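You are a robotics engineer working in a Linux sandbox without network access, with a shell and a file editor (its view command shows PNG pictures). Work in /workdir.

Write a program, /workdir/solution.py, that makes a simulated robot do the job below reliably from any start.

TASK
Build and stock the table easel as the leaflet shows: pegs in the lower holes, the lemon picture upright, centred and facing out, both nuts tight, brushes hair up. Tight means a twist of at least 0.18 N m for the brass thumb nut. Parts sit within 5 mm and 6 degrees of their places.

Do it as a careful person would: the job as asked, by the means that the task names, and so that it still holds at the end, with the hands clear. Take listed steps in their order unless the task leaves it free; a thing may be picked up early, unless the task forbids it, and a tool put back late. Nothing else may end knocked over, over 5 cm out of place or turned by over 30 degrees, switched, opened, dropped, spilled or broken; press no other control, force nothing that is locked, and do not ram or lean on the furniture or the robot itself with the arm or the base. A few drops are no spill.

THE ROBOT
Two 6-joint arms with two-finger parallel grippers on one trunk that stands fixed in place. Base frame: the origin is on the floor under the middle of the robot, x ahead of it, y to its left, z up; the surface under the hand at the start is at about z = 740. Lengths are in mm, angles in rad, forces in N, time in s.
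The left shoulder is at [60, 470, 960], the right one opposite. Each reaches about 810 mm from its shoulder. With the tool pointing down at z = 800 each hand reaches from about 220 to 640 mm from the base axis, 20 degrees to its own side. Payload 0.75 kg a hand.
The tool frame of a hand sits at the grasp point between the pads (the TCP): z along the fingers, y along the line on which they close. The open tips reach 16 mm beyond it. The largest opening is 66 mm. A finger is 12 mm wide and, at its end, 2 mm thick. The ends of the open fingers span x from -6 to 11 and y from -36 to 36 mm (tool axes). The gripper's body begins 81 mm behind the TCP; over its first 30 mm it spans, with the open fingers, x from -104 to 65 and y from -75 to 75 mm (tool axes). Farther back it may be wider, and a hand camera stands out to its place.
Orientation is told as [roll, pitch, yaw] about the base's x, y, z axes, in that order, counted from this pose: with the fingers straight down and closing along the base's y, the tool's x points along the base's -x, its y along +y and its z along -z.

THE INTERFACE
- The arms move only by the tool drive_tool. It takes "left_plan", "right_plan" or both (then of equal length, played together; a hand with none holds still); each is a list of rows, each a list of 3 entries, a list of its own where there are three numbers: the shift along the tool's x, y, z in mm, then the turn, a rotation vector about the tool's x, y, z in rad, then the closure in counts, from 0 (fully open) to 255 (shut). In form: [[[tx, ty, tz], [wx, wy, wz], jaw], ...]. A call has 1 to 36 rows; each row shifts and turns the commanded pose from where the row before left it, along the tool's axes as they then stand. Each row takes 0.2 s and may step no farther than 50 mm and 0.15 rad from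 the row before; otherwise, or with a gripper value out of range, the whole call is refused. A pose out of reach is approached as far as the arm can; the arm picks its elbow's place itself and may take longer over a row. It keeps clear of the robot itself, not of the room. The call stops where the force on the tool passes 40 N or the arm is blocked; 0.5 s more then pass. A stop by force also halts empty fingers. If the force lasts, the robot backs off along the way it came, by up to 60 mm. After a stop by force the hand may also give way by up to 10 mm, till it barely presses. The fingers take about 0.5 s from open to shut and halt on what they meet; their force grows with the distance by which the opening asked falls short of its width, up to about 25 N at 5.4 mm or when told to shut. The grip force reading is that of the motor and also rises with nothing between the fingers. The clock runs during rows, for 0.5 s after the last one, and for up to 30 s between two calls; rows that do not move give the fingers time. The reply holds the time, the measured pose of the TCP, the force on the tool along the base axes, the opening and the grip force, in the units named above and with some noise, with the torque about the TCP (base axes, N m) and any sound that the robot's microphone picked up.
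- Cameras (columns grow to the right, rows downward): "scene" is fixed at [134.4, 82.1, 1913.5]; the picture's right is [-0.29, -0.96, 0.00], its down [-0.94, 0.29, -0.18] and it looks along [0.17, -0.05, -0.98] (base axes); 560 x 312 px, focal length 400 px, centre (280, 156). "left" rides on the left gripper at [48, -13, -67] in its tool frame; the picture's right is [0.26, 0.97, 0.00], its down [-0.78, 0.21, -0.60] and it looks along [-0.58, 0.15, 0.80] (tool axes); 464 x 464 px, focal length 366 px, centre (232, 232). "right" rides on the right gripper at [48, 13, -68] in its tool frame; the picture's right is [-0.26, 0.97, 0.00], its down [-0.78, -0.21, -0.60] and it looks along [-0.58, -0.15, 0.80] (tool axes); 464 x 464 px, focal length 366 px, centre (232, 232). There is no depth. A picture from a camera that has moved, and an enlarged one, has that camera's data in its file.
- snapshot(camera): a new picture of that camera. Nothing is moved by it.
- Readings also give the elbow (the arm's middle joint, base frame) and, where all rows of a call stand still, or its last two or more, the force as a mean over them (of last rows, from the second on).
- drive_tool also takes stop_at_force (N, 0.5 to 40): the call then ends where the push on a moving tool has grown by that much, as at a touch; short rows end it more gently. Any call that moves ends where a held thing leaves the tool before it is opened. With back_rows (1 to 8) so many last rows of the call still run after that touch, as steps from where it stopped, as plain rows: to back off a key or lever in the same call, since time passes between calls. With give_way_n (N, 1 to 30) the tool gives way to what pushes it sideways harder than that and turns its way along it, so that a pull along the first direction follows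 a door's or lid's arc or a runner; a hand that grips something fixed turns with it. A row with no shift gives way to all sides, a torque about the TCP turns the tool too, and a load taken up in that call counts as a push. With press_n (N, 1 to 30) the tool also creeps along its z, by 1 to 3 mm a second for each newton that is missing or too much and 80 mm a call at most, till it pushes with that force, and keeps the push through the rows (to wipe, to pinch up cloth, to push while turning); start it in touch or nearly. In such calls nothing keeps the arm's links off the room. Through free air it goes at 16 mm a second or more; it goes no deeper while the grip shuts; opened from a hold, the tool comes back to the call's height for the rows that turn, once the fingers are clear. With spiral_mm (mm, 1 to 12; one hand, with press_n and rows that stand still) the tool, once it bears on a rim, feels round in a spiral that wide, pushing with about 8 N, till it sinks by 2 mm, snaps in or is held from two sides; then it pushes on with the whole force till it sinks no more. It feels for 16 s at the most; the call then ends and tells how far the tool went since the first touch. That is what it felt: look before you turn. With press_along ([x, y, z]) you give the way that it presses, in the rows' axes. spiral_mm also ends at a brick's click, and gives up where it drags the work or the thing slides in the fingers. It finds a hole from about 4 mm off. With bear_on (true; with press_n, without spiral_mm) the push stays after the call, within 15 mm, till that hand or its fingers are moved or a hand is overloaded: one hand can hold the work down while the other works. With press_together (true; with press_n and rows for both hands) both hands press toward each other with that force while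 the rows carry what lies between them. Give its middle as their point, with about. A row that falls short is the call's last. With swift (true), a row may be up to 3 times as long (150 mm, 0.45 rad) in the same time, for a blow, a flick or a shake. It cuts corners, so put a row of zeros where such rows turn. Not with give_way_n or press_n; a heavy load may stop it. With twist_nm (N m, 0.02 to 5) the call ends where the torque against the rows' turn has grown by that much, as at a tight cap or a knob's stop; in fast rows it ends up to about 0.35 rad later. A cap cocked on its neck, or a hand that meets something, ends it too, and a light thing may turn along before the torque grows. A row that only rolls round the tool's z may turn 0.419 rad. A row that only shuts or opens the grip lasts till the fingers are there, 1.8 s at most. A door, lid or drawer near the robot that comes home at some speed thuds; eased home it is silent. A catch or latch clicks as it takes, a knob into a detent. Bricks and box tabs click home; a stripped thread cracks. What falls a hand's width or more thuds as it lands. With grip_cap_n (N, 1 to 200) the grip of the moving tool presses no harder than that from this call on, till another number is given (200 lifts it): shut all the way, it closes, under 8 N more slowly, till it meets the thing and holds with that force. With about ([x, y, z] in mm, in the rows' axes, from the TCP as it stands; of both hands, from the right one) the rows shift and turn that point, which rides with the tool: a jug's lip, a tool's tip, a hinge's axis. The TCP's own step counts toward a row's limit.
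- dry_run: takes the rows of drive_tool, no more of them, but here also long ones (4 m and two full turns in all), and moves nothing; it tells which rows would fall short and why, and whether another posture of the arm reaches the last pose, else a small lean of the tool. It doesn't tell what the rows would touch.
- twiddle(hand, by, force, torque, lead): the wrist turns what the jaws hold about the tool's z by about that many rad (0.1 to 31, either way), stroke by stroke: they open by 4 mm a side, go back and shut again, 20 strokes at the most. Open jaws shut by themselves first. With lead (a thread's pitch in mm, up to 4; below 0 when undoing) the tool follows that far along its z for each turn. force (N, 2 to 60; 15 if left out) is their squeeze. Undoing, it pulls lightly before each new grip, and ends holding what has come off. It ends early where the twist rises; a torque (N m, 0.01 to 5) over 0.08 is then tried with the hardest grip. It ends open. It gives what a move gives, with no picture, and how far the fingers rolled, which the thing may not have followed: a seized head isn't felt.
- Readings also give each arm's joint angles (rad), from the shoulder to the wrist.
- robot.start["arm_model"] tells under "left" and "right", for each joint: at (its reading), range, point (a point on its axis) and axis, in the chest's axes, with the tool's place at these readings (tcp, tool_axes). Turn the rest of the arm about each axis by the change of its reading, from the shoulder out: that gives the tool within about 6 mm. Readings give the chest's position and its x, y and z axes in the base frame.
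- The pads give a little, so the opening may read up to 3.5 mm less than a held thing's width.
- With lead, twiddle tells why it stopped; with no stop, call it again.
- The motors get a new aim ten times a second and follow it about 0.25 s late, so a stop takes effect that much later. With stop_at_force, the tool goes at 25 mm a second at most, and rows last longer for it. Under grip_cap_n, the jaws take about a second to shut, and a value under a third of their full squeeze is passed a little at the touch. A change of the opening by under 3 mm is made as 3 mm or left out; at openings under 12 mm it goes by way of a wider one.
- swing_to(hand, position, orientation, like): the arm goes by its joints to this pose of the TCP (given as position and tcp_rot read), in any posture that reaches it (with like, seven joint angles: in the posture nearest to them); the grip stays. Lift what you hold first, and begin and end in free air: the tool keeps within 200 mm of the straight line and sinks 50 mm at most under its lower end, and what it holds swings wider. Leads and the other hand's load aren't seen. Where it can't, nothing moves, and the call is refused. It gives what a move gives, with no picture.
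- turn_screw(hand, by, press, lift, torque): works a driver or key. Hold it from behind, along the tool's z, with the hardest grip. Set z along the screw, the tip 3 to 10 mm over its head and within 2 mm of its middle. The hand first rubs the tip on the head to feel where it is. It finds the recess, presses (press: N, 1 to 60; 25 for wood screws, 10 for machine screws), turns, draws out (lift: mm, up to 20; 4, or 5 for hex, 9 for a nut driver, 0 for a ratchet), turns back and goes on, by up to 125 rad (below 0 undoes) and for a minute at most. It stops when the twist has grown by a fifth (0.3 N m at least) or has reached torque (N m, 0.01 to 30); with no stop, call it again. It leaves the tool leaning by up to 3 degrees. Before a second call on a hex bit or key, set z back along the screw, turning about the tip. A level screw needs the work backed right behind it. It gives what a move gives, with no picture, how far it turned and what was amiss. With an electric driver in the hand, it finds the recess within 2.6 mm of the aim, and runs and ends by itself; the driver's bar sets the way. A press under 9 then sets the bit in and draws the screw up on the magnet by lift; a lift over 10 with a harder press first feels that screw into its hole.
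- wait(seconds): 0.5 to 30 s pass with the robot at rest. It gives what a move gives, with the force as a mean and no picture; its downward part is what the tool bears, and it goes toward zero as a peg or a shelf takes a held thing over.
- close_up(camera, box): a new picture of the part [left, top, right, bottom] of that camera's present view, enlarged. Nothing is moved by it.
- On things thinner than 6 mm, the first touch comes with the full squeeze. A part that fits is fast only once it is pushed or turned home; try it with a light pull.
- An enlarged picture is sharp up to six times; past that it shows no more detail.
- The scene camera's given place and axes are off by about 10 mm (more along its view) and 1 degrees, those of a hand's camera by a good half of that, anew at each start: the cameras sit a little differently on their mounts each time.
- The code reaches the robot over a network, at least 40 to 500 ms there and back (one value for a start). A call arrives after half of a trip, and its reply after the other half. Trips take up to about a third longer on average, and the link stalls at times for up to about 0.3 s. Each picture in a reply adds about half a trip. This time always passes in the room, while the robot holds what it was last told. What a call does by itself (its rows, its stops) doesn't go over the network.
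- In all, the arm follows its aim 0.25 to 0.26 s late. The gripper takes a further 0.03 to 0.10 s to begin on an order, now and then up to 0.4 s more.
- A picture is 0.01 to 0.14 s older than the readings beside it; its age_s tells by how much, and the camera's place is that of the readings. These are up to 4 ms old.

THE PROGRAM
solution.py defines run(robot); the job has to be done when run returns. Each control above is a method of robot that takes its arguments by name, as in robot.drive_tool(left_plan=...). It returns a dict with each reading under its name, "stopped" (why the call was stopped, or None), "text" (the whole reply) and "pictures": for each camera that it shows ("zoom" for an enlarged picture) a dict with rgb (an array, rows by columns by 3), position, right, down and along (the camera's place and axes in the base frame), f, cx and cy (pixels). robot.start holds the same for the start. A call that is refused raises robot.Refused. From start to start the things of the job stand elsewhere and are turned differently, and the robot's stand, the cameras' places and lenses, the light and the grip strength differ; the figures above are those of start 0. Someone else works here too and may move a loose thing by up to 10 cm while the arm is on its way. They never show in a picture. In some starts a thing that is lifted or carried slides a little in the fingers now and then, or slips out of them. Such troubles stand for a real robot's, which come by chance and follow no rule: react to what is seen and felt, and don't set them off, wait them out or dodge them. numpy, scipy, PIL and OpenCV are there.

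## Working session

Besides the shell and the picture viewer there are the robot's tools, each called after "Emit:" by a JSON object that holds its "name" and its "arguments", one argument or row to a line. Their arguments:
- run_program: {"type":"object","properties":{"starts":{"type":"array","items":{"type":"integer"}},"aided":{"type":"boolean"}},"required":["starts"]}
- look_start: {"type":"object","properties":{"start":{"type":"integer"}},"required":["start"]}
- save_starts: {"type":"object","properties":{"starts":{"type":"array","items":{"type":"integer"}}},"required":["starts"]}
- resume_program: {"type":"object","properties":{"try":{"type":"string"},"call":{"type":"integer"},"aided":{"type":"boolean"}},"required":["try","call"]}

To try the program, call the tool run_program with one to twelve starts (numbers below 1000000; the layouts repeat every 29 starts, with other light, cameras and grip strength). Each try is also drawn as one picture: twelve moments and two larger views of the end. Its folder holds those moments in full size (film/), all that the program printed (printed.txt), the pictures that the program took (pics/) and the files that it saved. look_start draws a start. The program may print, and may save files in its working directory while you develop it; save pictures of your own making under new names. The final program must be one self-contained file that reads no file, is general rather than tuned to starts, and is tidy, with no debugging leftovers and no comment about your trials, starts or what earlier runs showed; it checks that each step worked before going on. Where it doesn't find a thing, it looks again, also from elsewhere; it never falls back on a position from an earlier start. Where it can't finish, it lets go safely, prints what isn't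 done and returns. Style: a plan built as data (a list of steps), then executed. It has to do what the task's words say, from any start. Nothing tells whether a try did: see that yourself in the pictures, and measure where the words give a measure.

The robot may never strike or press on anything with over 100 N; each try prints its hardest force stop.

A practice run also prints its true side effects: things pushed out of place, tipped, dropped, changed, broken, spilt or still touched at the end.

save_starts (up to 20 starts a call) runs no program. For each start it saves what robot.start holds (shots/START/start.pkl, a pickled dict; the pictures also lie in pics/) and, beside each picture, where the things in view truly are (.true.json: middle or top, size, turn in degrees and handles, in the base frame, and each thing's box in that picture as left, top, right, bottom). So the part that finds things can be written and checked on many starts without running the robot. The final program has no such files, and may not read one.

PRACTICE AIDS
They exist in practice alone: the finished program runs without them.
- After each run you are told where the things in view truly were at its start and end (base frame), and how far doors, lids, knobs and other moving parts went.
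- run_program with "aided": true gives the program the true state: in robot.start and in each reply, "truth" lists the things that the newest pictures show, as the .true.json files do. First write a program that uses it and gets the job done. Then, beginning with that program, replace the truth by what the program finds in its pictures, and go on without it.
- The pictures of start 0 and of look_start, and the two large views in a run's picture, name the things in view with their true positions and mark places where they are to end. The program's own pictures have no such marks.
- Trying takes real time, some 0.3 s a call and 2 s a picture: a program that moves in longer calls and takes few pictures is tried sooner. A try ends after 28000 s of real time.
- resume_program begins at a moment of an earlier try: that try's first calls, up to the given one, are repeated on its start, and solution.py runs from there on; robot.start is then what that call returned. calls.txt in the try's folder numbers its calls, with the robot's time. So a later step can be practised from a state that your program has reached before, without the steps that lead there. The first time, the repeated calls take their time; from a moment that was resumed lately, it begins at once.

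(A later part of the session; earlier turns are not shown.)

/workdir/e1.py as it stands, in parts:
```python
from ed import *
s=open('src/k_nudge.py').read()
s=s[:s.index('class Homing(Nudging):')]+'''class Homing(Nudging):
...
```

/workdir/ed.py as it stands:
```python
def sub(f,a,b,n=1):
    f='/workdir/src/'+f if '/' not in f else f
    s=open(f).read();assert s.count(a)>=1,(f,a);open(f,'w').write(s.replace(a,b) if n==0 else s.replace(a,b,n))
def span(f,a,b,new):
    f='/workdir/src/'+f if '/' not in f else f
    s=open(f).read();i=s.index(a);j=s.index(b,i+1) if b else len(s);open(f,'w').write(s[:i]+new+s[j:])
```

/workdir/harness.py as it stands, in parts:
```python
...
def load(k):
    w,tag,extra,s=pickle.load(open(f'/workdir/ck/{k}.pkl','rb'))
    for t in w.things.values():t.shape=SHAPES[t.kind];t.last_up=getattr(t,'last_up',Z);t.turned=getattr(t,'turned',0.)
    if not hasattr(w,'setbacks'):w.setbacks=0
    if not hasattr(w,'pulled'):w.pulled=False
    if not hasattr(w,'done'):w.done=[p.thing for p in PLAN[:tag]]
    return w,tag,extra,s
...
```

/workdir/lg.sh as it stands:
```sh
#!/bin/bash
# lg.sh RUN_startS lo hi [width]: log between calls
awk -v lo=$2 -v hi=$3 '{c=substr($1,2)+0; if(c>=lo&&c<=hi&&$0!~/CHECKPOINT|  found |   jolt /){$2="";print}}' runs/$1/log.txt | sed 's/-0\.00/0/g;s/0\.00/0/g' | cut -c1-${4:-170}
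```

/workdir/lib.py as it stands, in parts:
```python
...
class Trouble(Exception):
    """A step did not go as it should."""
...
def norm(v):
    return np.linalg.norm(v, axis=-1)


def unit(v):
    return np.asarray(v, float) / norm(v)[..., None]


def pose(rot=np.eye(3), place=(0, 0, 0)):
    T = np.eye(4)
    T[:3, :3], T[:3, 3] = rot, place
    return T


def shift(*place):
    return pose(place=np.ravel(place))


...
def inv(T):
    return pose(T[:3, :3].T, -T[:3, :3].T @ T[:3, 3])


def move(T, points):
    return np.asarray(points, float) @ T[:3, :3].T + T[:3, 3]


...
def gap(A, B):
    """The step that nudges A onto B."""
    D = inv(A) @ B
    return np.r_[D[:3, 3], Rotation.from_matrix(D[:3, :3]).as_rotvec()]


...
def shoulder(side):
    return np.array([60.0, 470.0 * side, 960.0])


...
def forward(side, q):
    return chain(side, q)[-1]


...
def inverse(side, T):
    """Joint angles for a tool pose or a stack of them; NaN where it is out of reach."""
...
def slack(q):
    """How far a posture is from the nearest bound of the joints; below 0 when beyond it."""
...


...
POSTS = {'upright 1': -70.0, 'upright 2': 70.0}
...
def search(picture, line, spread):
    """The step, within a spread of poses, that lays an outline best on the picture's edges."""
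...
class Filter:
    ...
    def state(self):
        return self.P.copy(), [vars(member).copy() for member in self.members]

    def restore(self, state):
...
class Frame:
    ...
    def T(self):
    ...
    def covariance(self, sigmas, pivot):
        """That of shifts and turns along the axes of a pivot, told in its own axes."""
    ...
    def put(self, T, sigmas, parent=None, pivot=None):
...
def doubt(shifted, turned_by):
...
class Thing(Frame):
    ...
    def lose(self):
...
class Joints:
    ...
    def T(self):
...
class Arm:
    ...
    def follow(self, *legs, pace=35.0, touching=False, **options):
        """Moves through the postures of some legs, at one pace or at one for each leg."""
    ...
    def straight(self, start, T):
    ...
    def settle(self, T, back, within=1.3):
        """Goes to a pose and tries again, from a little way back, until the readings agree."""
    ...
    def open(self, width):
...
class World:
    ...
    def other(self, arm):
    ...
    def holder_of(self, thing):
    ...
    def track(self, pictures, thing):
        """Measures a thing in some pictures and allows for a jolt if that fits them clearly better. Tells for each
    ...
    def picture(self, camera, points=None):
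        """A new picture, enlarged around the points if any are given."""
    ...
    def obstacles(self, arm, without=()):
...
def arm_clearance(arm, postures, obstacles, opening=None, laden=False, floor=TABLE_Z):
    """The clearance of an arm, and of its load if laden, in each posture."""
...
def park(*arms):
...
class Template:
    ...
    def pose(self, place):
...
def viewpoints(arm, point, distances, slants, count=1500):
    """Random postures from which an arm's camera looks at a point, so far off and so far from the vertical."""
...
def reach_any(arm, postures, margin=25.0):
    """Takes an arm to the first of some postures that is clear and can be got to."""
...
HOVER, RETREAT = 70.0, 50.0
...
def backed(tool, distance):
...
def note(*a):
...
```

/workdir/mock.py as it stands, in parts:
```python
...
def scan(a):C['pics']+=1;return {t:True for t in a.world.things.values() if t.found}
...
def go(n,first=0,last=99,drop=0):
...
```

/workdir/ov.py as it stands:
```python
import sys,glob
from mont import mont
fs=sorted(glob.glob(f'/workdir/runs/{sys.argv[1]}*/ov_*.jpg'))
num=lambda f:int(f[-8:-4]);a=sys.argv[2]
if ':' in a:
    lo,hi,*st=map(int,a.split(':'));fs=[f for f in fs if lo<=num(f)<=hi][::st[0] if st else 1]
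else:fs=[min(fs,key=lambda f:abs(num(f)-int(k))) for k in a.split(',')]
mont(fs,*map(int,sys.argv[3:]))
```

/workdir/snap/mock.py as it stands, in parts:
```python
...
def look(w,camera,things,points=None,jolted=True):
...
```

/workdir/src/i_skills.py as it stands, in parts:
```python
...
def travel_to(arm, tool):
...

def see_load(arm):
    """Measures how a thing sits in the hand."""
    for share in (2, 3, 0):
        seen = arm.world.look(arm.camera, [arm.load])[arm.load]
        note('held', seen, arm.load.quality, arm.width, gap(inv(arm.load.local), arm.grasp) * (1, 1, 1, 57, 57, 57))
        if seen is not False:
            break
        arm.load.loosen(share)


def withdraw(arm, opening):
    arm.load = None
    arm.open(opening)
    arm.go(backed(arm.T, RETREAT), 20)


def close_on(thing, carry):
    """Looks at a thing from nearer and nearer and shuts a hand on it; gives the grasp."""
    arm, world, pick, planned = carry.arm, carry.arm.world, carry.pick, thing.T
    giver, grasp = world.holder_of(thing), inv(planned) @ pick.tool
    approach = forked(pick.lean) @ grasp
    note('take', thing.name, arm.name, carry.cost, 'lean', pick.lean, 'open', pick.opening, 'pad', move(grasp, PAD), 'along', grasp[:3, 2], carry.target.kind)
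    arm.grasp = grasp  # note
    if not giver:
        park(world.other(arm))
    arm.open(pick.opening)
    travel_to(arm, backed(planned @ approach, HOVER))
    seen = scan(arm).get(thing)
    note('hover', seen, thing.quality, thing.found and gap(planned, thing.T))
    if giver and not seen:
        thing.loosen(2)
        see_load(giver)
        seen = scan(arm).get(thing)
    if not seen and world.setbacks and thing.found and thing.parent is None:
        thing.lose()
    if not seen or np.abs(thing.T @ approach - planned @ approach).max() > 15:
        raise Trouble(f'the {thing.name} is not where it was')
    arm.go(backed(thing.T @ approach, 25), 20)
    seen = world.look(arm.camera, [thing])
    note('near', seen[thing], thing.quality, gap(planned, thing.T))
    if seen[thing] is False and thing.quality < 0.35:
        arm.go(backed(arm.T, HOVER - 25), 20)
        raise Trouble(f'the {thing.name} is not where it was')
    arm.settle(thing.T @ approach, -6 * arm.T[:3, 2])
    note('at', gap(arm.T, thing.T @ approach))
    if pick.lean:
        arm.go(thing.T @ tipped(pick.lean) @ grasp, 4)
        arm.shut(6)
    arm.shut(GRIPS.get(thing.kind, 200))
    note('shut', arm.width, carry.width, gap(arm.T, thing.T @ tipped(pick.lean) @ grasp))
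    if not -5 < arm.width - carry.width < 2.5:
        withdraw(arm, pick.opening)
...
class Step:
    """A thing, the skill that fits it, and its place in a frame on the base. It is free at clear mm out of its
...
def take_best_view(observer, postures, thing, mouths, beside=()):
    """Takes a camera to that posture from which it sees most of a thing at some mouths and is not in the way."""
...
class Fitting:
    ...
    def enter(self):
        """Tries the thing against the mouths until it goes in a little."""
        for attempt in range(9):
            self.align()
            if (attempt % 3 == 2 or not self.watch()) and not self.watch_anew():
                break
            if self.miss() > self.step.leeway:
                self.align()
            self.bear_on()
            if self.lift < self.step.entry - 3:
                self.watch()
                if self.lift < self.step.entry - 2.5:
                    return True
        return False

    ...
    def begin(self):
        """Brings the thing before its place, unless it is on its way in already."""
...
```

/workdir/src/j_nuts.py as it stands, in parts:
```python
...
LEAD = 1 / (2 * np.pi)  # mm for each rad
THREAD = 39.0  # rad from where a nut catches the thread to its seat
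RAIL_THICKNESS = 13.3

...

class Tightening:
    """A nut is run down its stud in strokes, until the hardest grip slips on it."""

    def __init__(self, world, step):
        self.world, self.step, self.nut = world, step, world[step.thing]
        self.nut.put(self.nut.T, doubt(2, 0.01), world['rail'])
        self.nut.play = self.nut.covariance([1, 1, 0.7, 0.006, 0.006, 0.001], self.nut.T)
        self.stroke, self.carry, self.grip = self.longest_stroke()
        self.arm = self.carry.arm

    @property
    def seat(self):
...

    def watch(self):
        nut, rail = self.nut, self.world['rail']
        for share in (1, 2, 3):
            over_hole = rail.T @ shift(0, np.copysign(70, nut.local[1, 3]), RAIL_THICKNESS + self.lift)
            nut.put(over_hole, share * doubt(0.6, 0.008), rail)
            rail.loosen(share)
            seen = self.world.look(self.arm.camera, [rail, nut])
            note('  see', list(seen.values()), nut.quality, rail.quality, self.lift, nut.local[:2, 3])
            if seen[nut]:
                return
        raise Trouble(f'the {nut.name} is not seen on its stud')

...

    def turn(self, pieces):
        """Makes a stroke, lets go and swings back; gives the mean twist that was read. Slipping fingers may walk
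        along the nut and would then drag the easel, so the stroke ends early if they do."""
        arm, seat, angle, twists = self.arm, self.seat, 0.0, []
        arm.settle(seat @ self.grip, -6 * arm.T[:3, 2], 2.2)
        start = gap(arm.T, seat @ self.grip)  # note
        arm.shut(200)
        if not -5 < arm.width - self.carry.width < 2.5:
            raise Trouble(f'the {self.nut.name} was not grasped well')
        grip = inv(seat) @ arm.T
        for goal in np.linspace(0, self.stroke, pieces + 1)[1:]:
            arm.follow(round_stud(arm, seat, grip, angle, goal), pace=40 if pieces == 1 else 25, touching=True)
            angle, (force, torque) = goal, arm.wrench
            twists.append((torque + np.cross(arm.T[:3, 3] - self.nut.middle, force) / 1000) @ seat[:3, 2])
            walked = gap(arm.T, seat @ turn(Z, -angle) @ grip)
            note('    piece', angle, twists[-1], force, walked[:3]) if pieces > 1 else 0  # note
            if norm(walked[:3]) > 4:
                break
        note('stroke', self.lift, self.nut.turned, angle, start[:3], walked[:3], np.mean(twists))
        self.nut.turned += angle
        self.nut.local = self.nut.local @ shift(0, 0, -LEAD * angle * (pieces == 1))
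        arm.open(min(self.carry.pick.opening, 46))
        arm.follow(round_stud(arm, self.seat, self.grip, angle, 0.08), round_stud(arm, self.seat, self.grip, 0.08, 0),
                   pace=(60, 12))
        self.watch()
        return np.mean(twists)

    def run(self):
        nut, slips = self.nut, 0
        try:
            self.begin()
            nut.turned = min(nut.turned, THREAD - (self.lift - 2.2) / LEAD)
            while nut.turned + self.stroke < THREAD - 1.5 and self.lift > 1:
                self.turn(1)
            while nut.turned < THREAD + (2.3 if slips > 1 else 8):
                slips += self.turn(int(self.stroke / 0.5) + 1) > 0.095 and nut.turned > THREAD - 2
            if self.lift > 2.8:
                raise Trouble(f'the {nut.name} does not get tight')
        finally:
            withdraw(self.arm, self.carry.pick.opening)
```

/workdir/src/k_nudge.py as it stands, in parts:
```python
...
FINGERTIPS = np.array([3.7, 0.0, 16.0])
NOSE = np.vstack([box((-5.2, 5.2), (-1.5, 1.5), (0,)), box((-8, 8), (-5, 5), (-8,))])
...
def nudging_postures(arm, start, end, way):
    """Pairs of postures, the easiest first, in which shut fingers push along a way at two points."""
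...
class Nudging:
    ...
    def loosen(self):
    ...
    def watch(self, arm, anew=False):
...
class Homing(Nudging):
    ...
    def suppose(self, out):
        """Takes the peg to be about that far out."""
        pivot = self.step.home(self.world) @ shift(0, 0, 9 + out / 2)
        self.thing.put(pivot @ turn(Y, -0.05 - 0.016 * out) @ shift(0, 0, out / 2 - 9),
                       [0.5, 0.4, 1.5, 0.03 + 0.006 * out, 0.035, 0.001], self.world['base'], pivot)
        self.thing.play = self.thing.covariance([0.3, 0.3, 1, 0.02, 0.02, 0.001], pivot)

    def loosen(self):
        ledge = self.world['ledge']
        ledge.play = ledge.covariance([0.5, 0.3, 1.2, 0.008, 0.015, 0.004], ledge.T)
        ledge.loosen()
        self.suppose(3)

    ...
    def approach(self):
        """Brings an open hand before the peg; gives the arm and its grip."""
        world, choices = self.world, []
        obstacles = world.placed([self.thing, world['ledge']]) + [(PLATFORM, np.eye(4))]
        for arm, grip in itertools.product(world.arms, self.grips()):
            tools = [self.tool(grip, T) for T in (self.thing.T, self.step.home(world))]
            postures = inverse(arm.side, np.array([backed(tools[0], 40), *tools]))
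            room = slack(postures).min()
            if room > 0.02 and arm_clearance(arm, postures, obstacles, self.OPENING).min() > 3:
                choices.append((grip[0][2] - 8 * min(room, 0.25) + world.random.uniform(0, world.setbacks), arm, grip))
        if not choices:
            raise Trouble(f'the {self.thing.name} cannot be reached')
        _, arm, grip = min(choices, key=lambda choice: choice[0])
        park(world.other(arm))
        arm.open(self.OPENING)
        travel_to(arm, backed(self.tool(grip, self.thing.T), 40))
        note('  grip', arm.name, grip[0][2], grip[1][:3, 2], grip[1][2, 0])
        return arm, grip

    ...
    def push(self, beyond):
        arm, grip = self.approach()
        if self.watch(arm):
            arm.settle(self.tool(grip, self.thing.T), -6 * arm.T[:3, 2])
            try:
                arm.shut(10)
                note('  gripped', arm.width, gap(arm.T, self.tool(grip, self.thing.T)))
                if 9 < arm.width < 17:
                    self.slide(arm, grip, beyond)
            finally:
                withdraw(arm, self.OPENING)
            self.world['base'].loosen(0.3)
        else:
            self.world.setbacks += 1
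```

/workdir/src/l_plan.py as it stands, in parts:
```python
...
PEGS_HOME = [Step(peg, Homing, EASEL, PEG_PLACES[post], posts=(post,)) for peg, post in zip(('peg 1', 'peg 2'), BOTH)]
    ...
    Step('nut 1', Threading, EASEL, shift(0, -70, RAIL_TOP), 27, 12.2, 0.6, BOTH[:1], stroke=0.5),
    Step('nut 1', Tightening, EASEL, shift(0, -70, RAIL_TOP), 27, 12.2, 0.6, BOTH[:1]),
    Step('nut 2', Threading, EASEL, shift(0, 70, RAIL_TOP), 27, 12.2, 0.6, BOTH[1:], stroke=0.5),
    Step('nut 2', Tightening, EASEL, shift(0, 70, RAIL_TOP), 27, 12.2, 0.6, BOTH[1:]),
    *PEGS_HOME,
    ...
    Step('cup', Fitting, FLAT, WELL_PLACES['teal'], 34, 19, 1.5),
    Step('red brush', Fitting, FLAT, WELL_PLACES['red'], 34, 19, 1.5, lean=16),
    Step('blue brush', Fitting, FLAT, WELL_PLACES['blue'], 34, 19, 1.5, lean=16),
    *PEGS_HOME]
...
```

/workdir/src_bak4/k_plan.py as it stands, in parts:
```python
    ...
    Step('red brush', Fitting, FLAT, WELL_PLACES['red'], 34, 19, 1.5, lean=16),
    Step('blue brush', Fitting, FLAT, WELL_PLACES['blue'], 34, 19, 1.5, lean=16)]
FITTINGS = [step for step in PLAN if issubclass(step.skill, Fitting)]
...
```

```bash
cd /workdir; ./lg.sh 042_start54 325 385 190; echo; ./lg.sh 042_start53 515 560 190; echo;  ./lg.sh 042_start47 436 452 190
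```

```text
c327  shut 15.20 16.00 (0.57 0.18 1.36 0 0 0)
c329  held False 0.36 15.20 (0.57 0 1.36 0 -0.17 0)
c330  held False 0.43 15.20 (0.57 0 1.36 0 -0.17 0)
c331  held False 0.32 15.20 (0.57 0 1.36 0 -0.17 0)
c334  held False 0.37 15.20 (0.57 0 1.36 0 -0.17 0)
c335  held False 0.36 15.20 (0.57 0 1.36 0 -0.17 0)
c336  held False 0.39 15.20 (0.57 0 1.36 0 -0.17 0)
c337  take canvas left 0.74 lean 0 open 44.00 pad (0 0 114.00) along (0 -0.34 -0.94) fitted
c340  hover False 0.38 (1.52 -0.19 -0.21 0 0 0)
c341  held False 0.30 15.20 (0.57 0 1.36 0 -0.17 0)
c342  held False 0.26 15.20 (0.57 0 1.36 0 -0.17 0)
c343  held False 0.15 15.20 (0.57 0 1.36 0 -0.17 0)
c344  TROUBLE the canvas is not where it was
c345  take canvas left 0.75 lean 0 open 44.00 pad (0 0 114.00) along (0 -0.34 -0.94) fitted
c348  hover False 0.04 (0.01 -0.01 0 0 0 0)
c349  held False 0.34 15.20 (0.57 0 1.36 0 -0.17 0)
c350  held False 0.35 15.20 (0.57 0 1.36 0 -0.17 0)
c351  held False 0.36 15.20 (0.57 0 1.36 0 -0.17 0)
c352  TROUBLE the canvas is not where it was
c353  take canvas left 1.29 lean 0 open 44.00 pad (0 0 114.00) along (0 -0.34 -0.94) fitted
c355  hover False 0.01 (0.08 -0.27 -0.46 0 0 0)
c356  held False 0.24 15.20 (0.57 0 1.36 0 -0.17 0)
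c357  held False 0.12 15.20 (0.57 0 1.36 0 -0.17 0)
c358  held False 0.13 15.20 (0.57 0 1.36 0 -0.17 0)
c359  TROUBLE the canvas is not where it was
c360  take canvas left 2.43 lean 0 open 44.00 pad (0 -45.00 114.00) along (0 -0.64 -0.77) fitted
c363  hover True 0.81 (-16.43 -1.75 37.55 -0.02 0.20 0)
c363  TROUBLE the canvas is not where it was
c374  down (4.04 -25.02 -38.07 -0.08 -0.01 0)
c377  missed canvas 0.07 0.97 0.30
c377  left True 0.07 (-6.99 -4.60 84.86 2.04 0.35 2.03)
c378  TROUBLE there is no way to grasp the canvas
c382  missed canvas 0.32 0.87 0.28
c384  missed canvas 0.29 0.98 0.29
c384  TROUBLE there is no way to grasp the canvas

c517  watch lift 1.0 miss 1.01 (0.70 -0.40 0 -0.21 -1.48 0.18) [0.90 0.61 0.75 0.71] +-++
c517  astray ledge (-0.14 -0.59 0.11) 1.50
c517  truth [] [] []
c518  STEP canvas Fitting
c518  take canvas right 4.82 lean 0 open 44.00 pad (0 -75.00 114.00) along (0 0.64 -0.77) fitted
c523  missed canvas 0.44 0.84 0.01
c523  hover False 0.44 (-0.76 0.83 0.19 0 0 0)
c523  TROUBLE the canvas is not where it was
c523  take canvas right 4.91 lean 0 open 44.00 pad (0 -75.00 114.00) along (0 0.64 -0.77) fitted
c525  missed canvas 0.39 0.84 0.01
c525  hover False 0.39 (0 0.03 0.05 0 0 0)
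c525  TROUBLE the canvas is not where it was
c527  missed base 0.44 1.00 0.02
c527  missed rail 0.70 1.00 0.02
c531  take canvas right 4.96 lean 0 open 44.00 pad (0 -75.00 114.00) along (0 0.64 -0.77) fitted
c535  missed canvas 0.52 0.84 0.02
c535  hover True 0.52 (-0.03 1.27 -0.18 0.01 0 0)
c537  near False 0.32 (-0.03 1.27 -0.18 0.01 0 0)
c538  TROUBLE the canvas is not where it was
c538  take canvas right 5.51 lean 0 open 44.00 pad (0 -75.00 114.00) along (0 0.64 -0.77) fitted
c540  missed canvas 0.44 0.87 0.02
c540  hover False 0.44 False
c540  TROUBLE the canvas is not where it was
c546  take canvas right 5.65 lean 0 open 44.00 pad (0 -75.00 114.00) along (0 0.64 -0.77) fitted
c550  missed canvas 0.50 0.84 0.02
c550  hover True 0.50 (-0.72 0.74 0 0 0 0)
c552  near True 0.72 (0.66 5.67 -0.63 0.01 0 0)
c554  at (-0.83 0.16 0.23 0 0 0)
c555  shut 15.40 16.00 (-0.69 -0.22 0.23 0 0 0)
c557  held True 0.58 15.40 (-2.54 -1.42 -2.33 -0.69 1.11 0.11)

c436  nudge sees [True] [0.64 1.00 0.55 0.50 0.94] -0.06 (1.72 1.14 -1.62 0.04 0.95 0.22)
c436  truth [] [] []
c437  STEP clamp Fitting
c437  take clamp left 1.81 lean 0 open 66.00 pad (-8.50 14.00 13.00) along (0 -0.64 -0.77) fitted
c440  missed clamp 0 0.86 0.30
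c440  hover False 0 (0.02 -0.03 0.04 0 0 0)
c440  TROUBLE the clamp is not where it was
c440  take clamp left 1.81 lean 0 open 66.00 pad (-8.50 14.00 13.00) along (0 -0.64 -0.77) fitted
c442  missed clamp 0 0.86 0.31
c442  hover False 0 (0.04 0 0.01 0 0 0)
c442  TROUBLE the clamp is not where it was
c450  take clamp left 3.51 lean 0 open 66.00 pad (-8.50 -14.00 13.00) along (0 -0.50 -0.87) fitted
```

```bash
cd /workdir; python3 ov.py 042_start54 338:392 6 266; python3 - <<'E'
import cv2,glob,numpy as np
fs=sorted(glob.glob('/workdir/runs/042_start54/film/*'))
print(fs)
E
```

```text
['/workdir/runs/042_start54/film/00_0s.png', '/workdir/runs/042_start54/film/01_29s.png', '/workdir/runs/042_start54/film/02_58s.png', '/workdir/runs/042_start54/film/03_101s.png', '/workdir/runs/042_start54/film/04_164s.png', '/workdir/runs/042_start54/film/05_213s.png', '/workdir/runs/042_start54/film/06_271s.png', '/workdir/runs/042_start54/film/07_339s.png', '/workdir/runs/042_start54/film/08_427s.png', '/workdir/runs/042_start54/film/09_561s.png', '/workdir/runs/042_start54/film/10_696s.png', '/workdir/runs/042_start54/film/11_853s.png']
```

View /workdir/v/a.png

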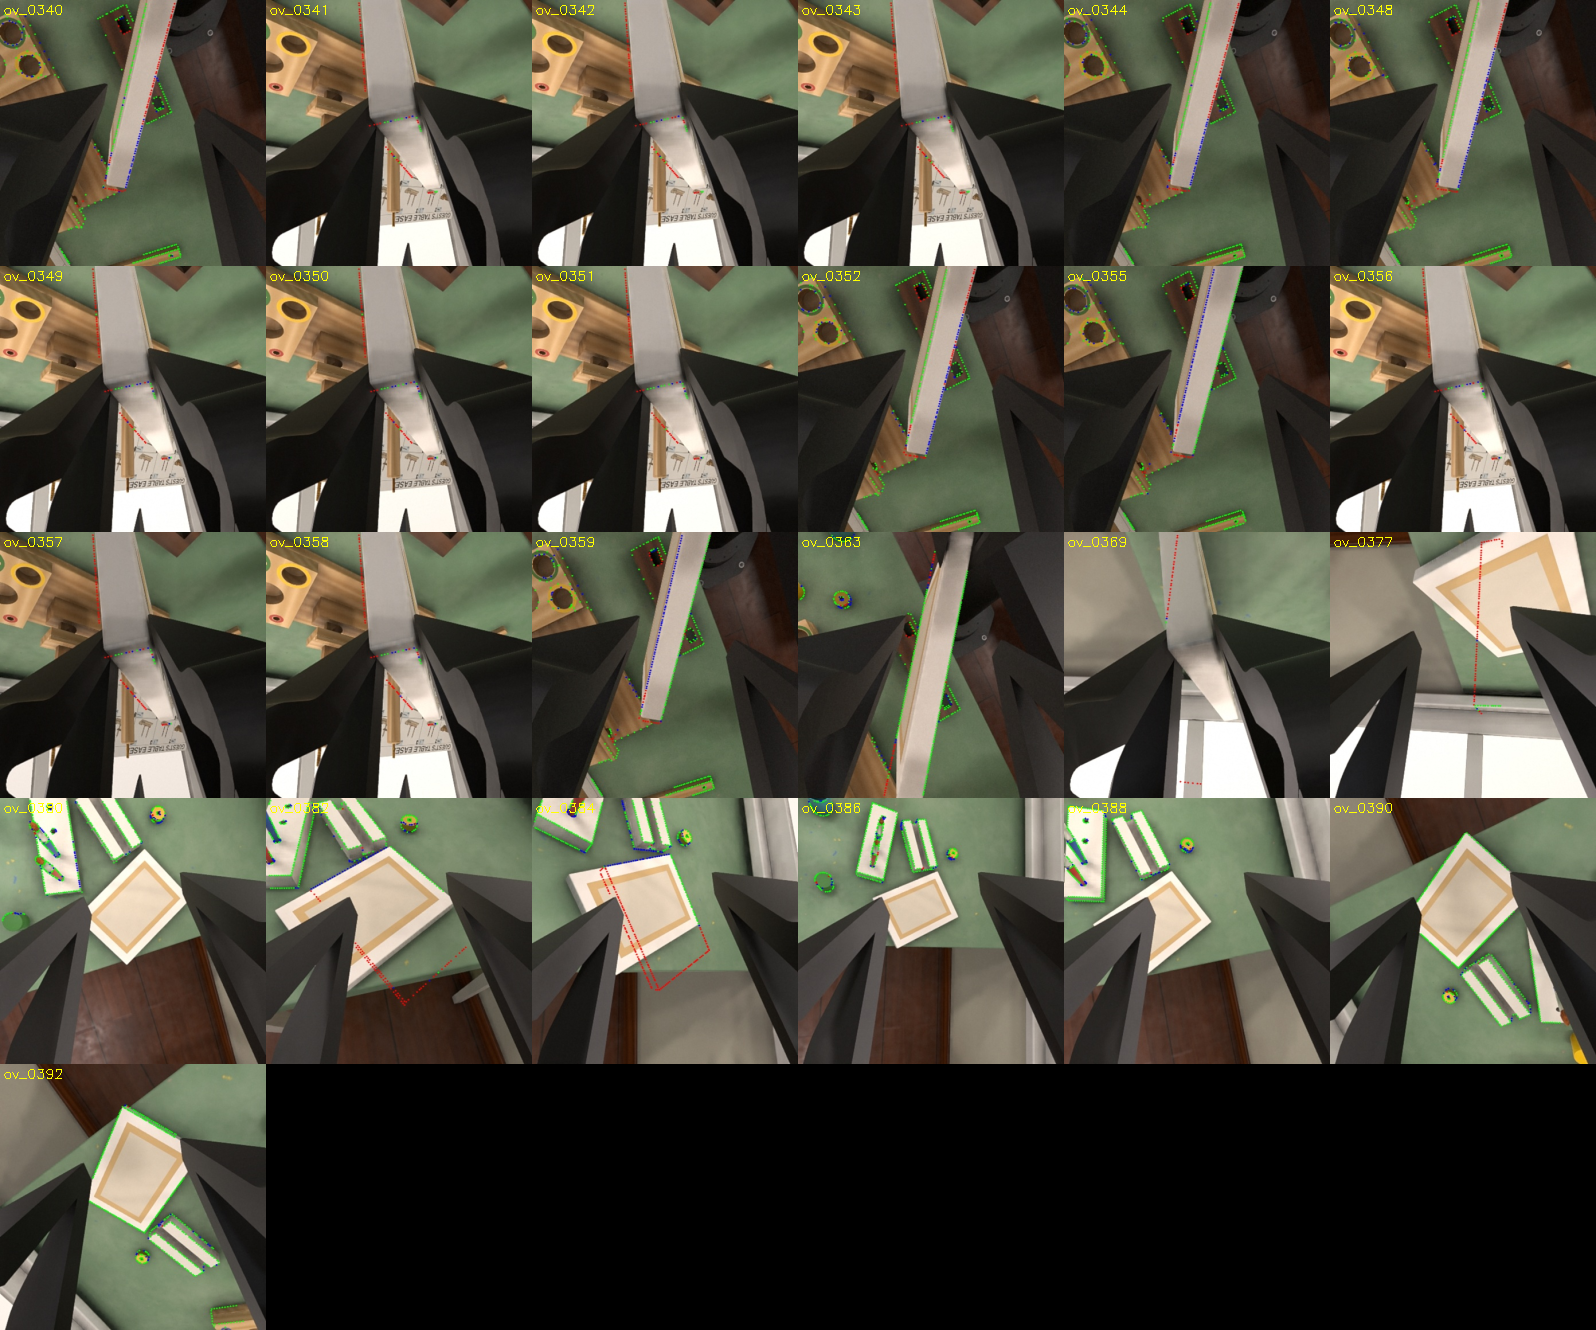

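```bash
cd /workdir; ./lg.sh 042_start39 190 312 150 | grep -v "views\|missed" | cut -c1-140 | head -70; echo; ./lg.sh 042_start57 215 256 140 | grep -v "views\|missed"
```

```text
c193  watch lift 36.9 miss 6.97 (5.51 3.79 0.15 0.45 -0.43 -0.77) [0.95 0.81 0.75] +++
c194  align 1 19.24 0.30
c196  watch lift 20.5 miss 1.02 (-0.05 1.01 0.01 0.08 -0.16 0.13) [0.88 0.75 0.74] ++
c197  align 1 19.70 0.45
c198  push 12.50 15.15 (-4.51 1.67 0.12 16.11 4.90 -13.21)
c199  align 1 20.80 0.68
c201  watch lift 21.0 miss 2.29 (1.49 -0.66 0.05 -3.50 -2.38 0.39) [0.84 0.76 0.72] ++
c203  align 2 20.84 0.76
c204  push 12.50 16.21 (-5.58 4.00 -7.07 -13.45 -2.49 9.81)
c207  align 3 22.15 0.87
c212  watch lift 22.5 miss 2.32 (1.93 1.00 0.06 -0.07 -0.80 -0.29) [0.90 0.87 0.85] +++
c216  align 4 21.03 1.30
c217  push 12.50 16.90 (-8.65 -2.88 6.86 -22.42 -6.42 22.28)
c219  align 2 19.60 0.52
c221  watch lift 21.1 miss 3.13 (1.80 -1.81 0.05 -3.13 -1.42 -0.82) [0.91 0.87 0.90] ++
c226  align 4 20 0.52
c227  push 12.50 17.14 (-8.04 0.94 -1.96 6.56 -1.15 -6.40)
c229  align 2 21.70 0.19
c231  watch lift 21.6 miss 3.23 (1.59 -1.83 0.05 -3.40 -2.69 -0.48) [0.93 0.82 0.87] ++
c232  TROUBLE the right arm cannot go straight there
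c238  watch lift 33.3 miss 2.60 (0.94 -1.08 0.03 -0.30 -0.56 -7.37) [0.85 0.73 0.87] x++
c242  align 4 19.23 3.91
c244  watch lift 20.0 miss 4.36 (4.34 0.32 0.12 0.04 -0.05 -0.37) [0.93 0.80 0.78] ++
c248  align 4 19.37 0.97
c249  push 12.50 17.91 (-10.78 -3.60 5.18 8.67 -2.34 -13.30)
c250  align 1 20.57 0.47
c252  watch lift 20.8 miss 0.61 (0.44 0.39 0.02 0.13 -0.05 -0.33) [0.96 0.74 0.82] ++
c253  push 12.50 16.90 (-8.47 -5.04 6.69 3.11 -5.48 -1.50)
c255  align 2 20.87 0.25
c260  watch lift 20.2 miss 3.96 (2.12 -2.38 0.07 -3.58 -3.17 0.19) [0.95 0.83 0.81] +++
c263  align 3 19.49 0.83
c264  push 12.50 17.58 (-7.28 3.17 -8.58 0.97 -3.70 -4.93)
c268  align 4 21.17 1.71
c270  watch lift 21.4 miss 1.59 (-0.11 1.52 0.01 0.40 -0.26 -0.34) [0.86 0.77 0.83] ++
c274  align 4 20.75 1.00
c275  push 12.50 16.14 (-5.16 6.55 -14.74 -5.03 9.04 4.37)
c279  align 4 19.60 0.94
c281  watch lift 20.4 miss 1.91 (1.41 1.16 0.05 -1.39 -1.56 0.59) [0.93 0.83 0.80] ++
c285  align 4 20.81 1.41
c286  push 12.50 16.90 (-6.54 -5.91 8.29 -3.20 -9.83 1.34)
c289  align 3 21.51 0.71
c294  watch lift 21.3 miss 0.64 (0.67 -0.02 0.03 0.20 0.15 0.03) [0.94 0.89 0.84] +++
c295  push 12.50 12.31 (-0.66 -2.13 5.88 6.40 -5.15 -9.96)
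c297  watch lift 12.3 miss 0.46 (0.46 -0.06 0.01 -0.16 0.18 0.76) [0.72 0.89 0.78] ++
c298  push -1.71 2.24 (-5.26 30.03 -57.05 -5.64 28.78 2.16)
c301  watch lift 1.8 miss 1.03 (0.75 -0.95 0.02 -0.75 -0.83 -0.27) [0.80 0.90 0.74] +++
c304  TROUBLE the right arm did not get where it was sent
c312  down (4.34 -0.73 2.55 0 -0.01 0)

c220  watch lift 35.8 miss 1.18 (1.10 0.91 0.04 -0.82 0.13 -0.50) [0.78 0.82 0.87] +++
c224  align 4 20.16 1.93
c226  watch lift 20.0 miss 2.55 (-2.51 -0.03 -0.06 0.13 0.20 0.35) [0.86 0.87 0.88] ++
c227  align 1 20.24 0.82
c228  push 12.50 16.64 (-7.03 1.83 -3.01 -4.01 -0.67 1.84)
c232  align 4 21.62 2.39
c234  watch lift 21.7 miss 0.81 (0.66 0.22 0.03 -0.48 -0.72 -0.82) [0.73 0.92 0.95] ++
c235  push 12.50 17.00 (-10.12 -3.04 5.14 -29.22 1.33 27.09)
c236  align 1 20.01 0.42
c240  watch lift 19.6 miss 4.05 (1.60 -2.84 0.05 -5.25 -1.36 0.37) [0.60 0.96 0.92] ++x
c245  align 4 20.65 1.82
c246  push 12.50 16.97 (-6.01 4.41 -5.44 8.04 1.17 -9.37)
c249  align 3 19.13 0.86
c251  watch lift 18.8 miss 3.09 (-1.19 -2.54 -0.03 -2.39 -0.32 -0.01) [0.64 0.94 0.86] ++
c252  TROUBLE the right arm cannot go straight there
```

```bash
cd /workdir; sed -n 400,420p runs/042_start43/calls.txt | cut -c1-150; cat > tm.py <<'E'
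import re,sys,collections,numpy as np
for s in sys.argv[1:]:
    L=open(f'runs/{s}/log.txt').read().splitlines()
    out=[];t0=0;cpu0=0;name='survey'
    for l in L:
        m=re.search(r't=([\d.]+) .* cpu (\d+)',l)
        if m:t=float(m.group(1));cpu=int(m.group(2))
        if ' STEP ' in l or 'END' in l:
            out.append('%s %d/%d'%(name,t-t0,cpu-cpu0));t0=t;cpu0=cpu;w=l.split();name=w[3][:3]+(w[4] if w[4] in '12' else '')+w[-1][0] if 'STEP' in l else ''
    print(s[9:],' '.join(out))
E
python3 tm.py 042_start{35,39,43,44,45,47,49,51,53,55,57}
```

```text
400 822.5 s snapshot
401 822.7 s close_up
402 822.8 s close_up
403 823.0 s snapshot
404 828.3 s drive_tool
405 828.4 s snapshot
406 828.5 s close_up
407 828.7 s close_up
408 828.9 s snapshot
409 832.5 s drive_tool
410 834.5 s drive_tool
411 834.6 s snapshot
412 834.7 s close_up
413 834.9 s close_up
414 835.0 s snapshot
415 838.6 s wait
416 842.8 s drive_tool
417 843.6 s drive_tool
418 845.3 s drive_tool
419 849.1 s drive_tool
420 849.2 s snapshot
35 survey 244/92 upr1F 217/8 upr2F 100/6 peg1F 139/13 peg2F 170/12 ledF 194/26 canF 133/13 canL 13/1 claF 136/14 raiF 247/29 nut1T 169/8 nut1T 663/9 nut2T 133/8 nut2T 0/0
39 survey 249/103 upr1F 56/4 upr2F 76/2 peg1F 503/29 peg2F 137/9 ledF 165/27 canF 88/12 canL 13/1 claF 145/32 raiF 265/18 nut1T 71/9 nut1T 513/7 nut2T 135/10 nut2T 0/0
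43 survey 284/110 upr1F 52/4 upr2F 89/8 peg1F 137/8 peg2F 111/8 ledF 162/34 canF 98/12 canL 31/2 claF 63/11 raiF 143/15 nut1T 129/10 nut1T 480/7 nut2T 70/7 nut2T 440/7 peg1H 6/1 peg2H 11/2 canC 4/1 greF 84/9 yelF 66/7 cupF 92/11 redF 36/1
44 survey 352/183 upr1F 115/4 upr2F 107/5 peg1F 93/6 peg2F 102/12 ledF 126/25 canF 97/12 canL 44/2 claF 120/15 raiF 150/25 nut1T 271/24 nut1T 863/11 nut2T 115/6 nut2T 0/0
45 survey 347/198 upr1F 51/2 upr2F 141/7 peg1F 109/16 peg2F 87/11 ledF 101/17 canF 108/12 canL 41/2 claF 83/11 raiF 126/15 nut1T 65/7 nut1T 456/7 nut2T 112/10 nut2T 397/6 peg1H 7/2 peg2H 119/13 canC 8/1 greF 58/10 yelF 64/6 cupF 65/5 redF 84/6 bluF 0/0
47 survey 253/120 upr1F 50/3 upr2F 67/4 peg1F 81/6 peg2F 132/13 ledF 136/19 canF 98/13 canL 13/1 claF 120/16 raiF 64/10 nut1T 65/7 nut1T 421/7 nut2T 67/7 nut2T 417/6 peg1H 16/4 peg2H 22/4 canC 4/1 greF 66/7 yelF 86/10 cupF 72/9 redF 148/14 bluF 63/5 peg1H 29/5 peg2H 14/1
49 survey 247/85 upr1F 61/4 upr2F 82/3 peg1F 134/7 peg2F 72/5 ledF 110/21 canF 87/13 canL 13/0 claF 141/16 raiF 80/9 nut1T 144/10 nut1T 504/8 nut2T 73/6 nut2T 472/7 peg1H 267/31 peg2H 44/6 canC 10/1 greF 138/17 yelF 20/2
51 survey 246/93 upr1F 78/3 upr2F 109/4 peg1F 70/7 peg2F 130/8 ledF 153/29 canF 107/14 canL 13/1 claF 185/24 raiF 92/12 nut1T 119/10 nut1T 465/7 nut2T 172/19 nut2T 451/6 peg1H 102/16 peg2H 12/1 canC 56/2 greF 129/11 yelF 0/0
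53 survey 429/141 upr1F 212/9 upr2F 60/5 peg1F 109/10 peg2F 124/10 ledF 240/34 canF 133/25 canL 10/1 claF 144/20 raiF 127/23 nut1T 105/10 nut1T 668/10 nut2T 85/7 nut2T 0/0
55 survey 174/87 upr1F 109/5 upr2F 102/5 peg1F 119/6 peg2F 75/5 ledF 156/29 canF 92/11 canL 10/1 claF 129/15 raiF 112/12 nut1T 130/8 nut1T 682/8 nut2T 62/7 nut2T 487/6 peg1H 10/2 peg2H 4/1 canC 5/0 greF 26/1
57 survey 223/111 upr1F 64/5 upr2F 57/4 peg1F 86/7 peg2F 335/15 ledF 153/26 canF 78/10 canL 10/0 claF 108/14 raiF 145/21 nut1T 79/7 nut1T 642/10 nut2T 79/7 nut2T 497/6 peg1H 0/0
```

```bash
cd /workdir; cat > e2.py <<'E'
from ed import *
sub('k_nudge.py','''        ledge = self.world['ledge']
        ledge.play''','''        ledge, post = self.world['ledge'], self.world[self.step.posts[0]]
        post.put(self.easel @ shift(0, POSTS[post.name], 0), [0.2, 0.2, 0.3, 0.01, 0.01, 0.015], self.world['base'])
        post.play = post.covariance([0.2, 0.2, 0.3, 0.008, 0.008, 0.01], post.T)
        ledge.play''')
sub('k_nudge.py','[0.5, 0.4, 1.5, 0.03 + 0.006 * out, 0.035, 0.001]','[0.8, 0.6, 1.5, 0.03 + 0.006 * out, 0.035, 0.001]')
sub('k_nudge.py','''        else:
            self.world.setbacks += 1
''','')
sub('k_nudge.py','world.random.uniform(0, world.setbacks)','world.random.uniform(0, 1 + world.setbacks)')

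span('i_skills.py','def see_load(arm):','def withdraw','''def see_load(arm):
    """Measures how a thing sits in the hand."""
    world, pictures, before = arm.world, [arm.world.picture(arm.camera)], arm.world.belief.state()
    for share in (0, 2, 3.5):
        arm.load.loosen(share)
        seen = world.track(pictures, arm.load)[0]
        note('held', seen, arm.load.quality, arm.width, gap(inv(arm.load.local), arm.grasp) * (1, 1, 1, 57, 57, 57))
        if seen is not False:
            return
        world.belief.restore(before)


def look_again(arm, thing):
    """Seeks a thing from where it shows best. One that is not on the table where it was counts as lost."""
    for share in (1, 2):
        if thing.found:
            thing.loosen(share)
            postures = viewpoints(arm, thing.middle, (240, 380), (0.2, 1.4 if thing.parent else 1.0), 3000)
            if take_best_view(arm, postures, thing, {arm.world['base']: thing.middle}) and scan(arm).get(thing):
                return True
    if thing.found and thing.parent is None:
        thing.lose()
    return False


''')
span('i_skills.py','''    arm.open(pick.opening)
    travel_to(arm, backed(planned''','''    arm.settle(thing.T @ approach''','''    for again in (False, True):
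        arm.open(pick.opening)
        travel_to(arm, backed(thing.T @ approach, HOVER))
        seen = scan(arm).get(thing)
        note('hover', seen, thing.quality, thing.found and gap(planned, thing.T))
        if not (seen or again or look_again(arm, thing)) or np.abs(thing.T @ approach - planned @ approach).max() > 15:
            raise Trouble(f'the {thing.name} is not where it was')
        if seen:
            break
    arm.go(backed(thing.T @ approach, 25), 20)
    seen = world.look(arm.camera, [thing])
    note('near', seen[thing], thing.quality, gap(planned, thing.T))
    if seen[thing] is False and thing.quality < 0.35 and not again:
        arm.go(backed(arm.T, HOVER - 25), 20)
        look_again(arm, thing)
        raise Trouble(f'the {thing.name} is not where it was')
''')
sub('i_skills.py','for attempt in range(9):','for attempt in range(6):')
sub('i_skills.py',"giver, grasp = world.holder_of(thing), inv(planned) @ pick.tool\n    approach","grasp = inv(planned) @ pick.tool\n    approach")
sub('i_skills.py',"    if not giver:\n        park(world.other(arm))","    if not world.holder_of(thing):\n        park(world.other(arm))")

sub('j_nuts.py','''class Tightening:
    """A nut is run down its stud in strokes, until the hardest grip slips on it."""
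''','''class Tightening:
    """A nut is cranked down its stud with a fingertip, and then turned in strokes until the hardest grip slips."""
    CRANK, PRESS = 8.0, 3.5
''')
sub('j_nuts.py','''    def turn(self, pieces):''','''    def on_face(self, tool, angles, heights):
        """Poses of a tool whose lowest fingertip edge goes clockwise round the nut's face, at some heights over it."""
        edge = FINGERTIPS - np.sign(tool[:3, 0] @ self.seat[:3, 2]) * NOSE[-5] * X
        spots = np.c_[self.CRANK * np.cos(angles), -self.CRANK * np.sin(angles), NUT_HEIGHT + np.array(heights)]
        return np.array([pose(tool[:3, :3], spot - tool[:3, :3] @ edge) for spot in move(self.seat, spots)])

    def over_face(self):
        """Takes the hand to where it can crank; gives its pose there, or None if there is no such place."""
        arm, up, face = self.arm, self.seat[:3, 2], move(self.seat, NUT_HEIGHT * Z)
        outward = 14 * unit(np.cross(up, np.cross(face - shoulder(arm.side), up)))
        postures = nudging_postures(arm, face + outward + 8 * up, face - outward - 6 * up, -up)[:, 0]
        axes = up @ forward(arm.side, postures)[:, :3, :3]
        postures = postures[(np.abs(axes[:, 0]) > 0.45) & (axes[:, 2] < -0.5)]
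        postures = postures[arm_clearance(arm, postures, self.world.obstacles(arm), 0) > 5][:12]
        tools = forward(arm.side, postures[np.argsort(norm(postures - arm.q))])
        hovers = inverse(arm.side, np.array([backed(self.on_face(tool, [0], [8])[0], 20) for tool in tools]).reshape(-1, 4, 4))
        note('  faces', len(tools))
        withdraw(arm, self.carry.pick.opening)
        return arm.T if reach_any(arm, hovers[slack(hovers) > 0.03], 8) else None

    def crank(self, tool, turns):
        """Presses the shut fingers lightly on the nut's face and goes round with them, two turns at a time."""
        arm, up, angles = self.arm, self.seat[:3, 2], np.linspace(0, 4 * np.pi, 49)
        above, level = self.on_face(tool, [0, 0], [8, 0])
        arm.open(0)
        arm.go(above)
        arm.go(shift(-self.PRESS * up) @ level, 3, touching=True)
        for _ in range(0, turns, 2):
            off = arm.T[:3, 3] - level[:3, 3]
            note('    crank', off @ self.seat[:3, :3], arm.wrench[0])
            if off @ up < -self.lift - 3.5 or norm(np.cross(off, up)) > 9:
                break
            tools = self.on_face(tool, angles, off @ up - self.PRESS - 0.6 * LEAD * angles)
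            arm.follow(inverse(arm.side, tools), pace=5, touching=True)
        note('    crank', (arm.T[:3, 3] - level[:3, 3]) @ self.seat[:3, :3], arm.wrench[0])
        arm.follow(arm.straight(shift(10 * up) @ arm.T, tool), pace=10)
        arm.open(self.carry.pick.opening)
        self.nut.local = self.nut.local @ shift(0, 0, np.clip(off @ up, -max(self.lift, 0), 0))

    def run_down(self):
        """Cranks for as long as the nut is seen to sink by it."""
        tool, sunk = self.over_face(), np.inf
        while tool is not None:
            self.watch()
            before = self.lift
            self.crank(tool, int(before + 2.5))
            self.watch(2.5)
            sunk = before - self.lift
            note('  cranked', before, self.lift)
            self.nut.turned = max(self.nut.turned, THREAD - (self.lift + 0.5) / LEAD)
            if sunk < 0.6 or self.lift < 0.4:
                break
        self.begin()

    def turn(self, pieces):''')
sub('j_nuts.py','''    def watch(self):
        nut, rail = self.nut, self.world['rail']''','''    def watch(self, unsure=1.0):
        nut, rail = self.nut, self.world['rail']''')
sub('j_nuts.py','nut.put(over_hole, share * doubt(0.6, 0.008), rail)','nut.put(over_hole, share * doubt(0.6, 0.008) * (1, 1, unsure, 1, 1, 1), rail)')
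sub('j_nuts.py','RAIL_THICKNESS = 13.3','RAIL_THICKNESS, NUT_HEIGHT = 13.3, 16.0')
sub('j_nuts.py','''            while nut.turned + self.stroke''','''            if self.lift > 1.5:
                self.turn(1)
                self.run_down()
            while nut.turned + self.stroke''')
sub('j_nuts.py','tool, sunk = self.over_face(), np.inf','tool = self.over_face()')
sub('j_nuts.py','''            sunk = before - self.lift
''','')
sub('j_nuts.py','if sunk < 0.6 or self.lift < 0.4:','if not 0.4 < self.lift < before - 0.6:')
sub('j_nuts.py','* NOSE[-5] * X','* 5.2 * X')
sub('l_plan.py',"BOTH[:1]),\n    Step('nut 2', Threading","BOTH[:1]),\n    *PEGS_HOME,\n    Step('nut 2', Threading")
sub('l_plan.py',"lean=16),\n    *PEGS_HOME]","lean=16)]")
E
python3 e2.py; python3 build.py; OMP_NUM_THREADS=1 timeout 250 python3 t_hom.py 47 45 | sed 's/^c[0-9]* p0 *//' | grep -v "jolt\|outs" | cut -c1-220; sed -n 1,60p mock.py
```

```text
===== 47 peg 1 899
    903 False [0.63 0.40 0.65 0.58] -0.9 (1.15 0.23 -0.81 0.50 -2.44 -0.01) 0.8s
    906 True [0.53 0.97 0.75 0.67] -1.1 (1.85 -0.98 -0.98 -1.51 -3.54 0.08) 0.8s
===== 47 peg 2 907
    912 True [0.72 0.62 0.81 0.67] -1.1 (1.86 1.08 -0.99 0.39 -3.66 -0.03) 1.0s
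    916 True [0.61 0.75 0.90 0.68] 0.1 (1.23 -0.85 0.21 -2.45 -2.87 0.13) 0.7s
===== 47 peg 1 1175
    1179 True [0.64 0.87 0.66 0.76] -1.2 (1.17 -0.24 -1.17 -0.86 -2.86 0.03) 0.8s
    1182 True [0.61 0.40 0.65 0.81] -1.5 (1.22 0.10 -1.44 -0.23 -2.65 0.01) 0.8s
    1189 True [0.66 0.70 0.81 0.88] 0.5 (1.49 -0.31 0.55 0.74 -2.73 -0.03) 1.0s
===== 47 peg 2 1190
    1196 True [0.55 1.00 0.74 0.82] -0.4 (1.22 -0.38 -0.36 -2.63 -2.14 0.09) 0.8s
===== 45 peg 1 996
    1000 False [0.39 0.55 0.48 0.38] 0.3 (1.11 -0.33 0.32 1.26 -2.82 -0.07) 1.1s
===== 45 peg 2 1001
    1005 False [0.37 0.96 0.63 0.60] 12.1 (0.26 -0.35 13.99 1.90 -16.60 -0.23) 1.0s
    1014 True [0.45 0.45 0.83 0.61] 12.9 (1.34 -0.27 14.75 0.41 -16.29 -0.07) 1.0s
    1018 True [0.47 0.93 0.75 0.95] 11.7 (0.92 1.09 13.65 4.03 -16.60 -0.28) 0.7s
    1022 True [0.71 0.81 0.84 0.79] 11.1 (0.86 1.40 13.21 2.97 -17.50 -0.17) 1.0s
    1031 True [0.16 0.39 0.41 0.87] -0.4 (1.87 1.22 0.56 5.87 -10.09 0.02) 0.9s
    1036 False [0.13 0.82 0.65 0.28] 2.8 (0.73 -0.00 3.04 -0.00 -5.59 -0.00) 0.9s
"""kinematic mock: finds planning failures and python errors offline"""
import os,sys;os.environ['NOOV']='1'
from harness import *
import harness,t_plan
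C=dict(rows=0,calls=0,pics=0,width=20,acts=[])
def call(w,control,**k):
    C['calls']+=1;r={'stopped':None}
    for a in w.arms:
        if a.name+'_plan' in k:
            C['rows']+=len(k[a.name+'_plan']);q=a.q
            for _ in range(4):q=a.sent-a.lag(q)
            a.joints.moved(q);a.width=(C['width'] if 'grip_cap_n' in k else a.width if a.load or a.width==C['width'] else 0) if a.jaw==255 else WIDEST*(1-a.jaw/255)
            a.wrench=np.zeros((2,3))
    return r
def study(w,pictures,things):
    C['pics']+=len(pictures)
    f=C.get('f')
    if isinstance(f,Homing) and (C['pushed'] or len(w.done)>18):f.thing.local=inv(w['base'].T)@f.step.home(w)
    if isinstance(f,Tightening):f.nut.local=f.nut.local@shift(0,0,max(.6,6.6-LEAD*f.nut.turned)-f.lift)
    return {t:[True]*len(pictures) for t in things if t.found}
World.picture=lambda *a:None
def scan(a):C['pics']+=1;return {t:True for t in a.world.things.values() if t.found}
def sweep(w,wanted,around):raise Trouble('unknown')
World.call=call;World.study=study;lib.scan=scan;lib.sweep=sweep
take0=lib.take
def take(thing,carry):
    C['width']=carry.width-1;C['acts'].append(f"{carry.arm.name[0].upper()}{carry.cost:.0f}"+(f'/{carry.pick.lean}' if carry.pick.lean else '')+{'fitted':'','table':'>','aloft':'^'}[carry.target.kind]);T0=thing.T;take0(thing,carry)
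    if C.get('drop') and thing.kind!='canvas' and thing.name not in C['dropped']:
        w=carry.arm.world;C['dropped'].add(thing.name);ts=[t for t in templates(thing) if t.lift==0 and np.ptp(t.corners[:,2])<(57 if thing.kind in KEPT_UPRIGHT else 30)];t=ts[RND.integers(len(ts))]
        for k in range(500):
            T=t.pose(np.r_[move(T0,thing.shape.middle)[:2]*(1-k/1000)+RND.normal(0,25+k/10,2),RND.uniform(-3.14,3.14)])
            sk=move(T,SKINS[thing.kind])[None]
            if clearance(sk,np.zeros(sk.shape[1]),w.placed([thing]),0)[0]>6:break
        carry.arm.load=None;thing.put(T,flat_doubt(1,.01));carry.arm.open(40);C['acts'].append('!%s!'%'xyzXYZ'[np.r_[-T[2,:3],T[2,:3]].argmax()]);raise Trouble('dropped')
lib.take=take
def pr(s):
    if 'dropped' not in s:C['acts'].append('{'+s.split(': ')[-1]+'}')
lib.print=pr
for cls in (Tightening,Nudging):
    def run(f,r=cls.run):
        C['f']=f;C['width']=24.5;C['pushed']=0
        if isinstance(f,Tightening):C['acts'].append(f'{f.arm.name[0].upper()}{f.stroke}')
        elif isinstance(f,Centring):f.thing.local=f.thing.local@shift(0,5*(-1)**N,0)
        elif isinstance(f,Leaning):f.thing.local=f.thing.local@turn(Y,-.06)
        r(f);C['f']=None
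    cls.run=run
ap0=Nudging.approach
def ap(f):
    a=ap0(f);C['pushed']=1;C['acts'].append(f"{a.name[0]}{np.degrees(angle_between(a.T[:3,2],f.line()[2])):.0f}");return a
Nudging.approach=ap
pull0=lib.pull
def pull(b,c):
    C['width']=c.width-1;T=b.T;pull0(b,c);C['acts'].append(f'PULL{c.arm.name[0]}{c.cost:.1f}{gap(T,b.T)}')
lib.pull=pull
lib.scan_from=lambda a,*k:scan(a)
World.picture=lambda *a:None
CK={17:'263.3_0.14_-0.92',19:'334.0_-0.87_0.92'}
import re
for n in range(20,29):CK[n]=re.search(r'CHECKPOINT 0 t=\S+ (\S+)',open(f'runs/037_start{n}/log.txt').read())[1]
def world_of(n):
```

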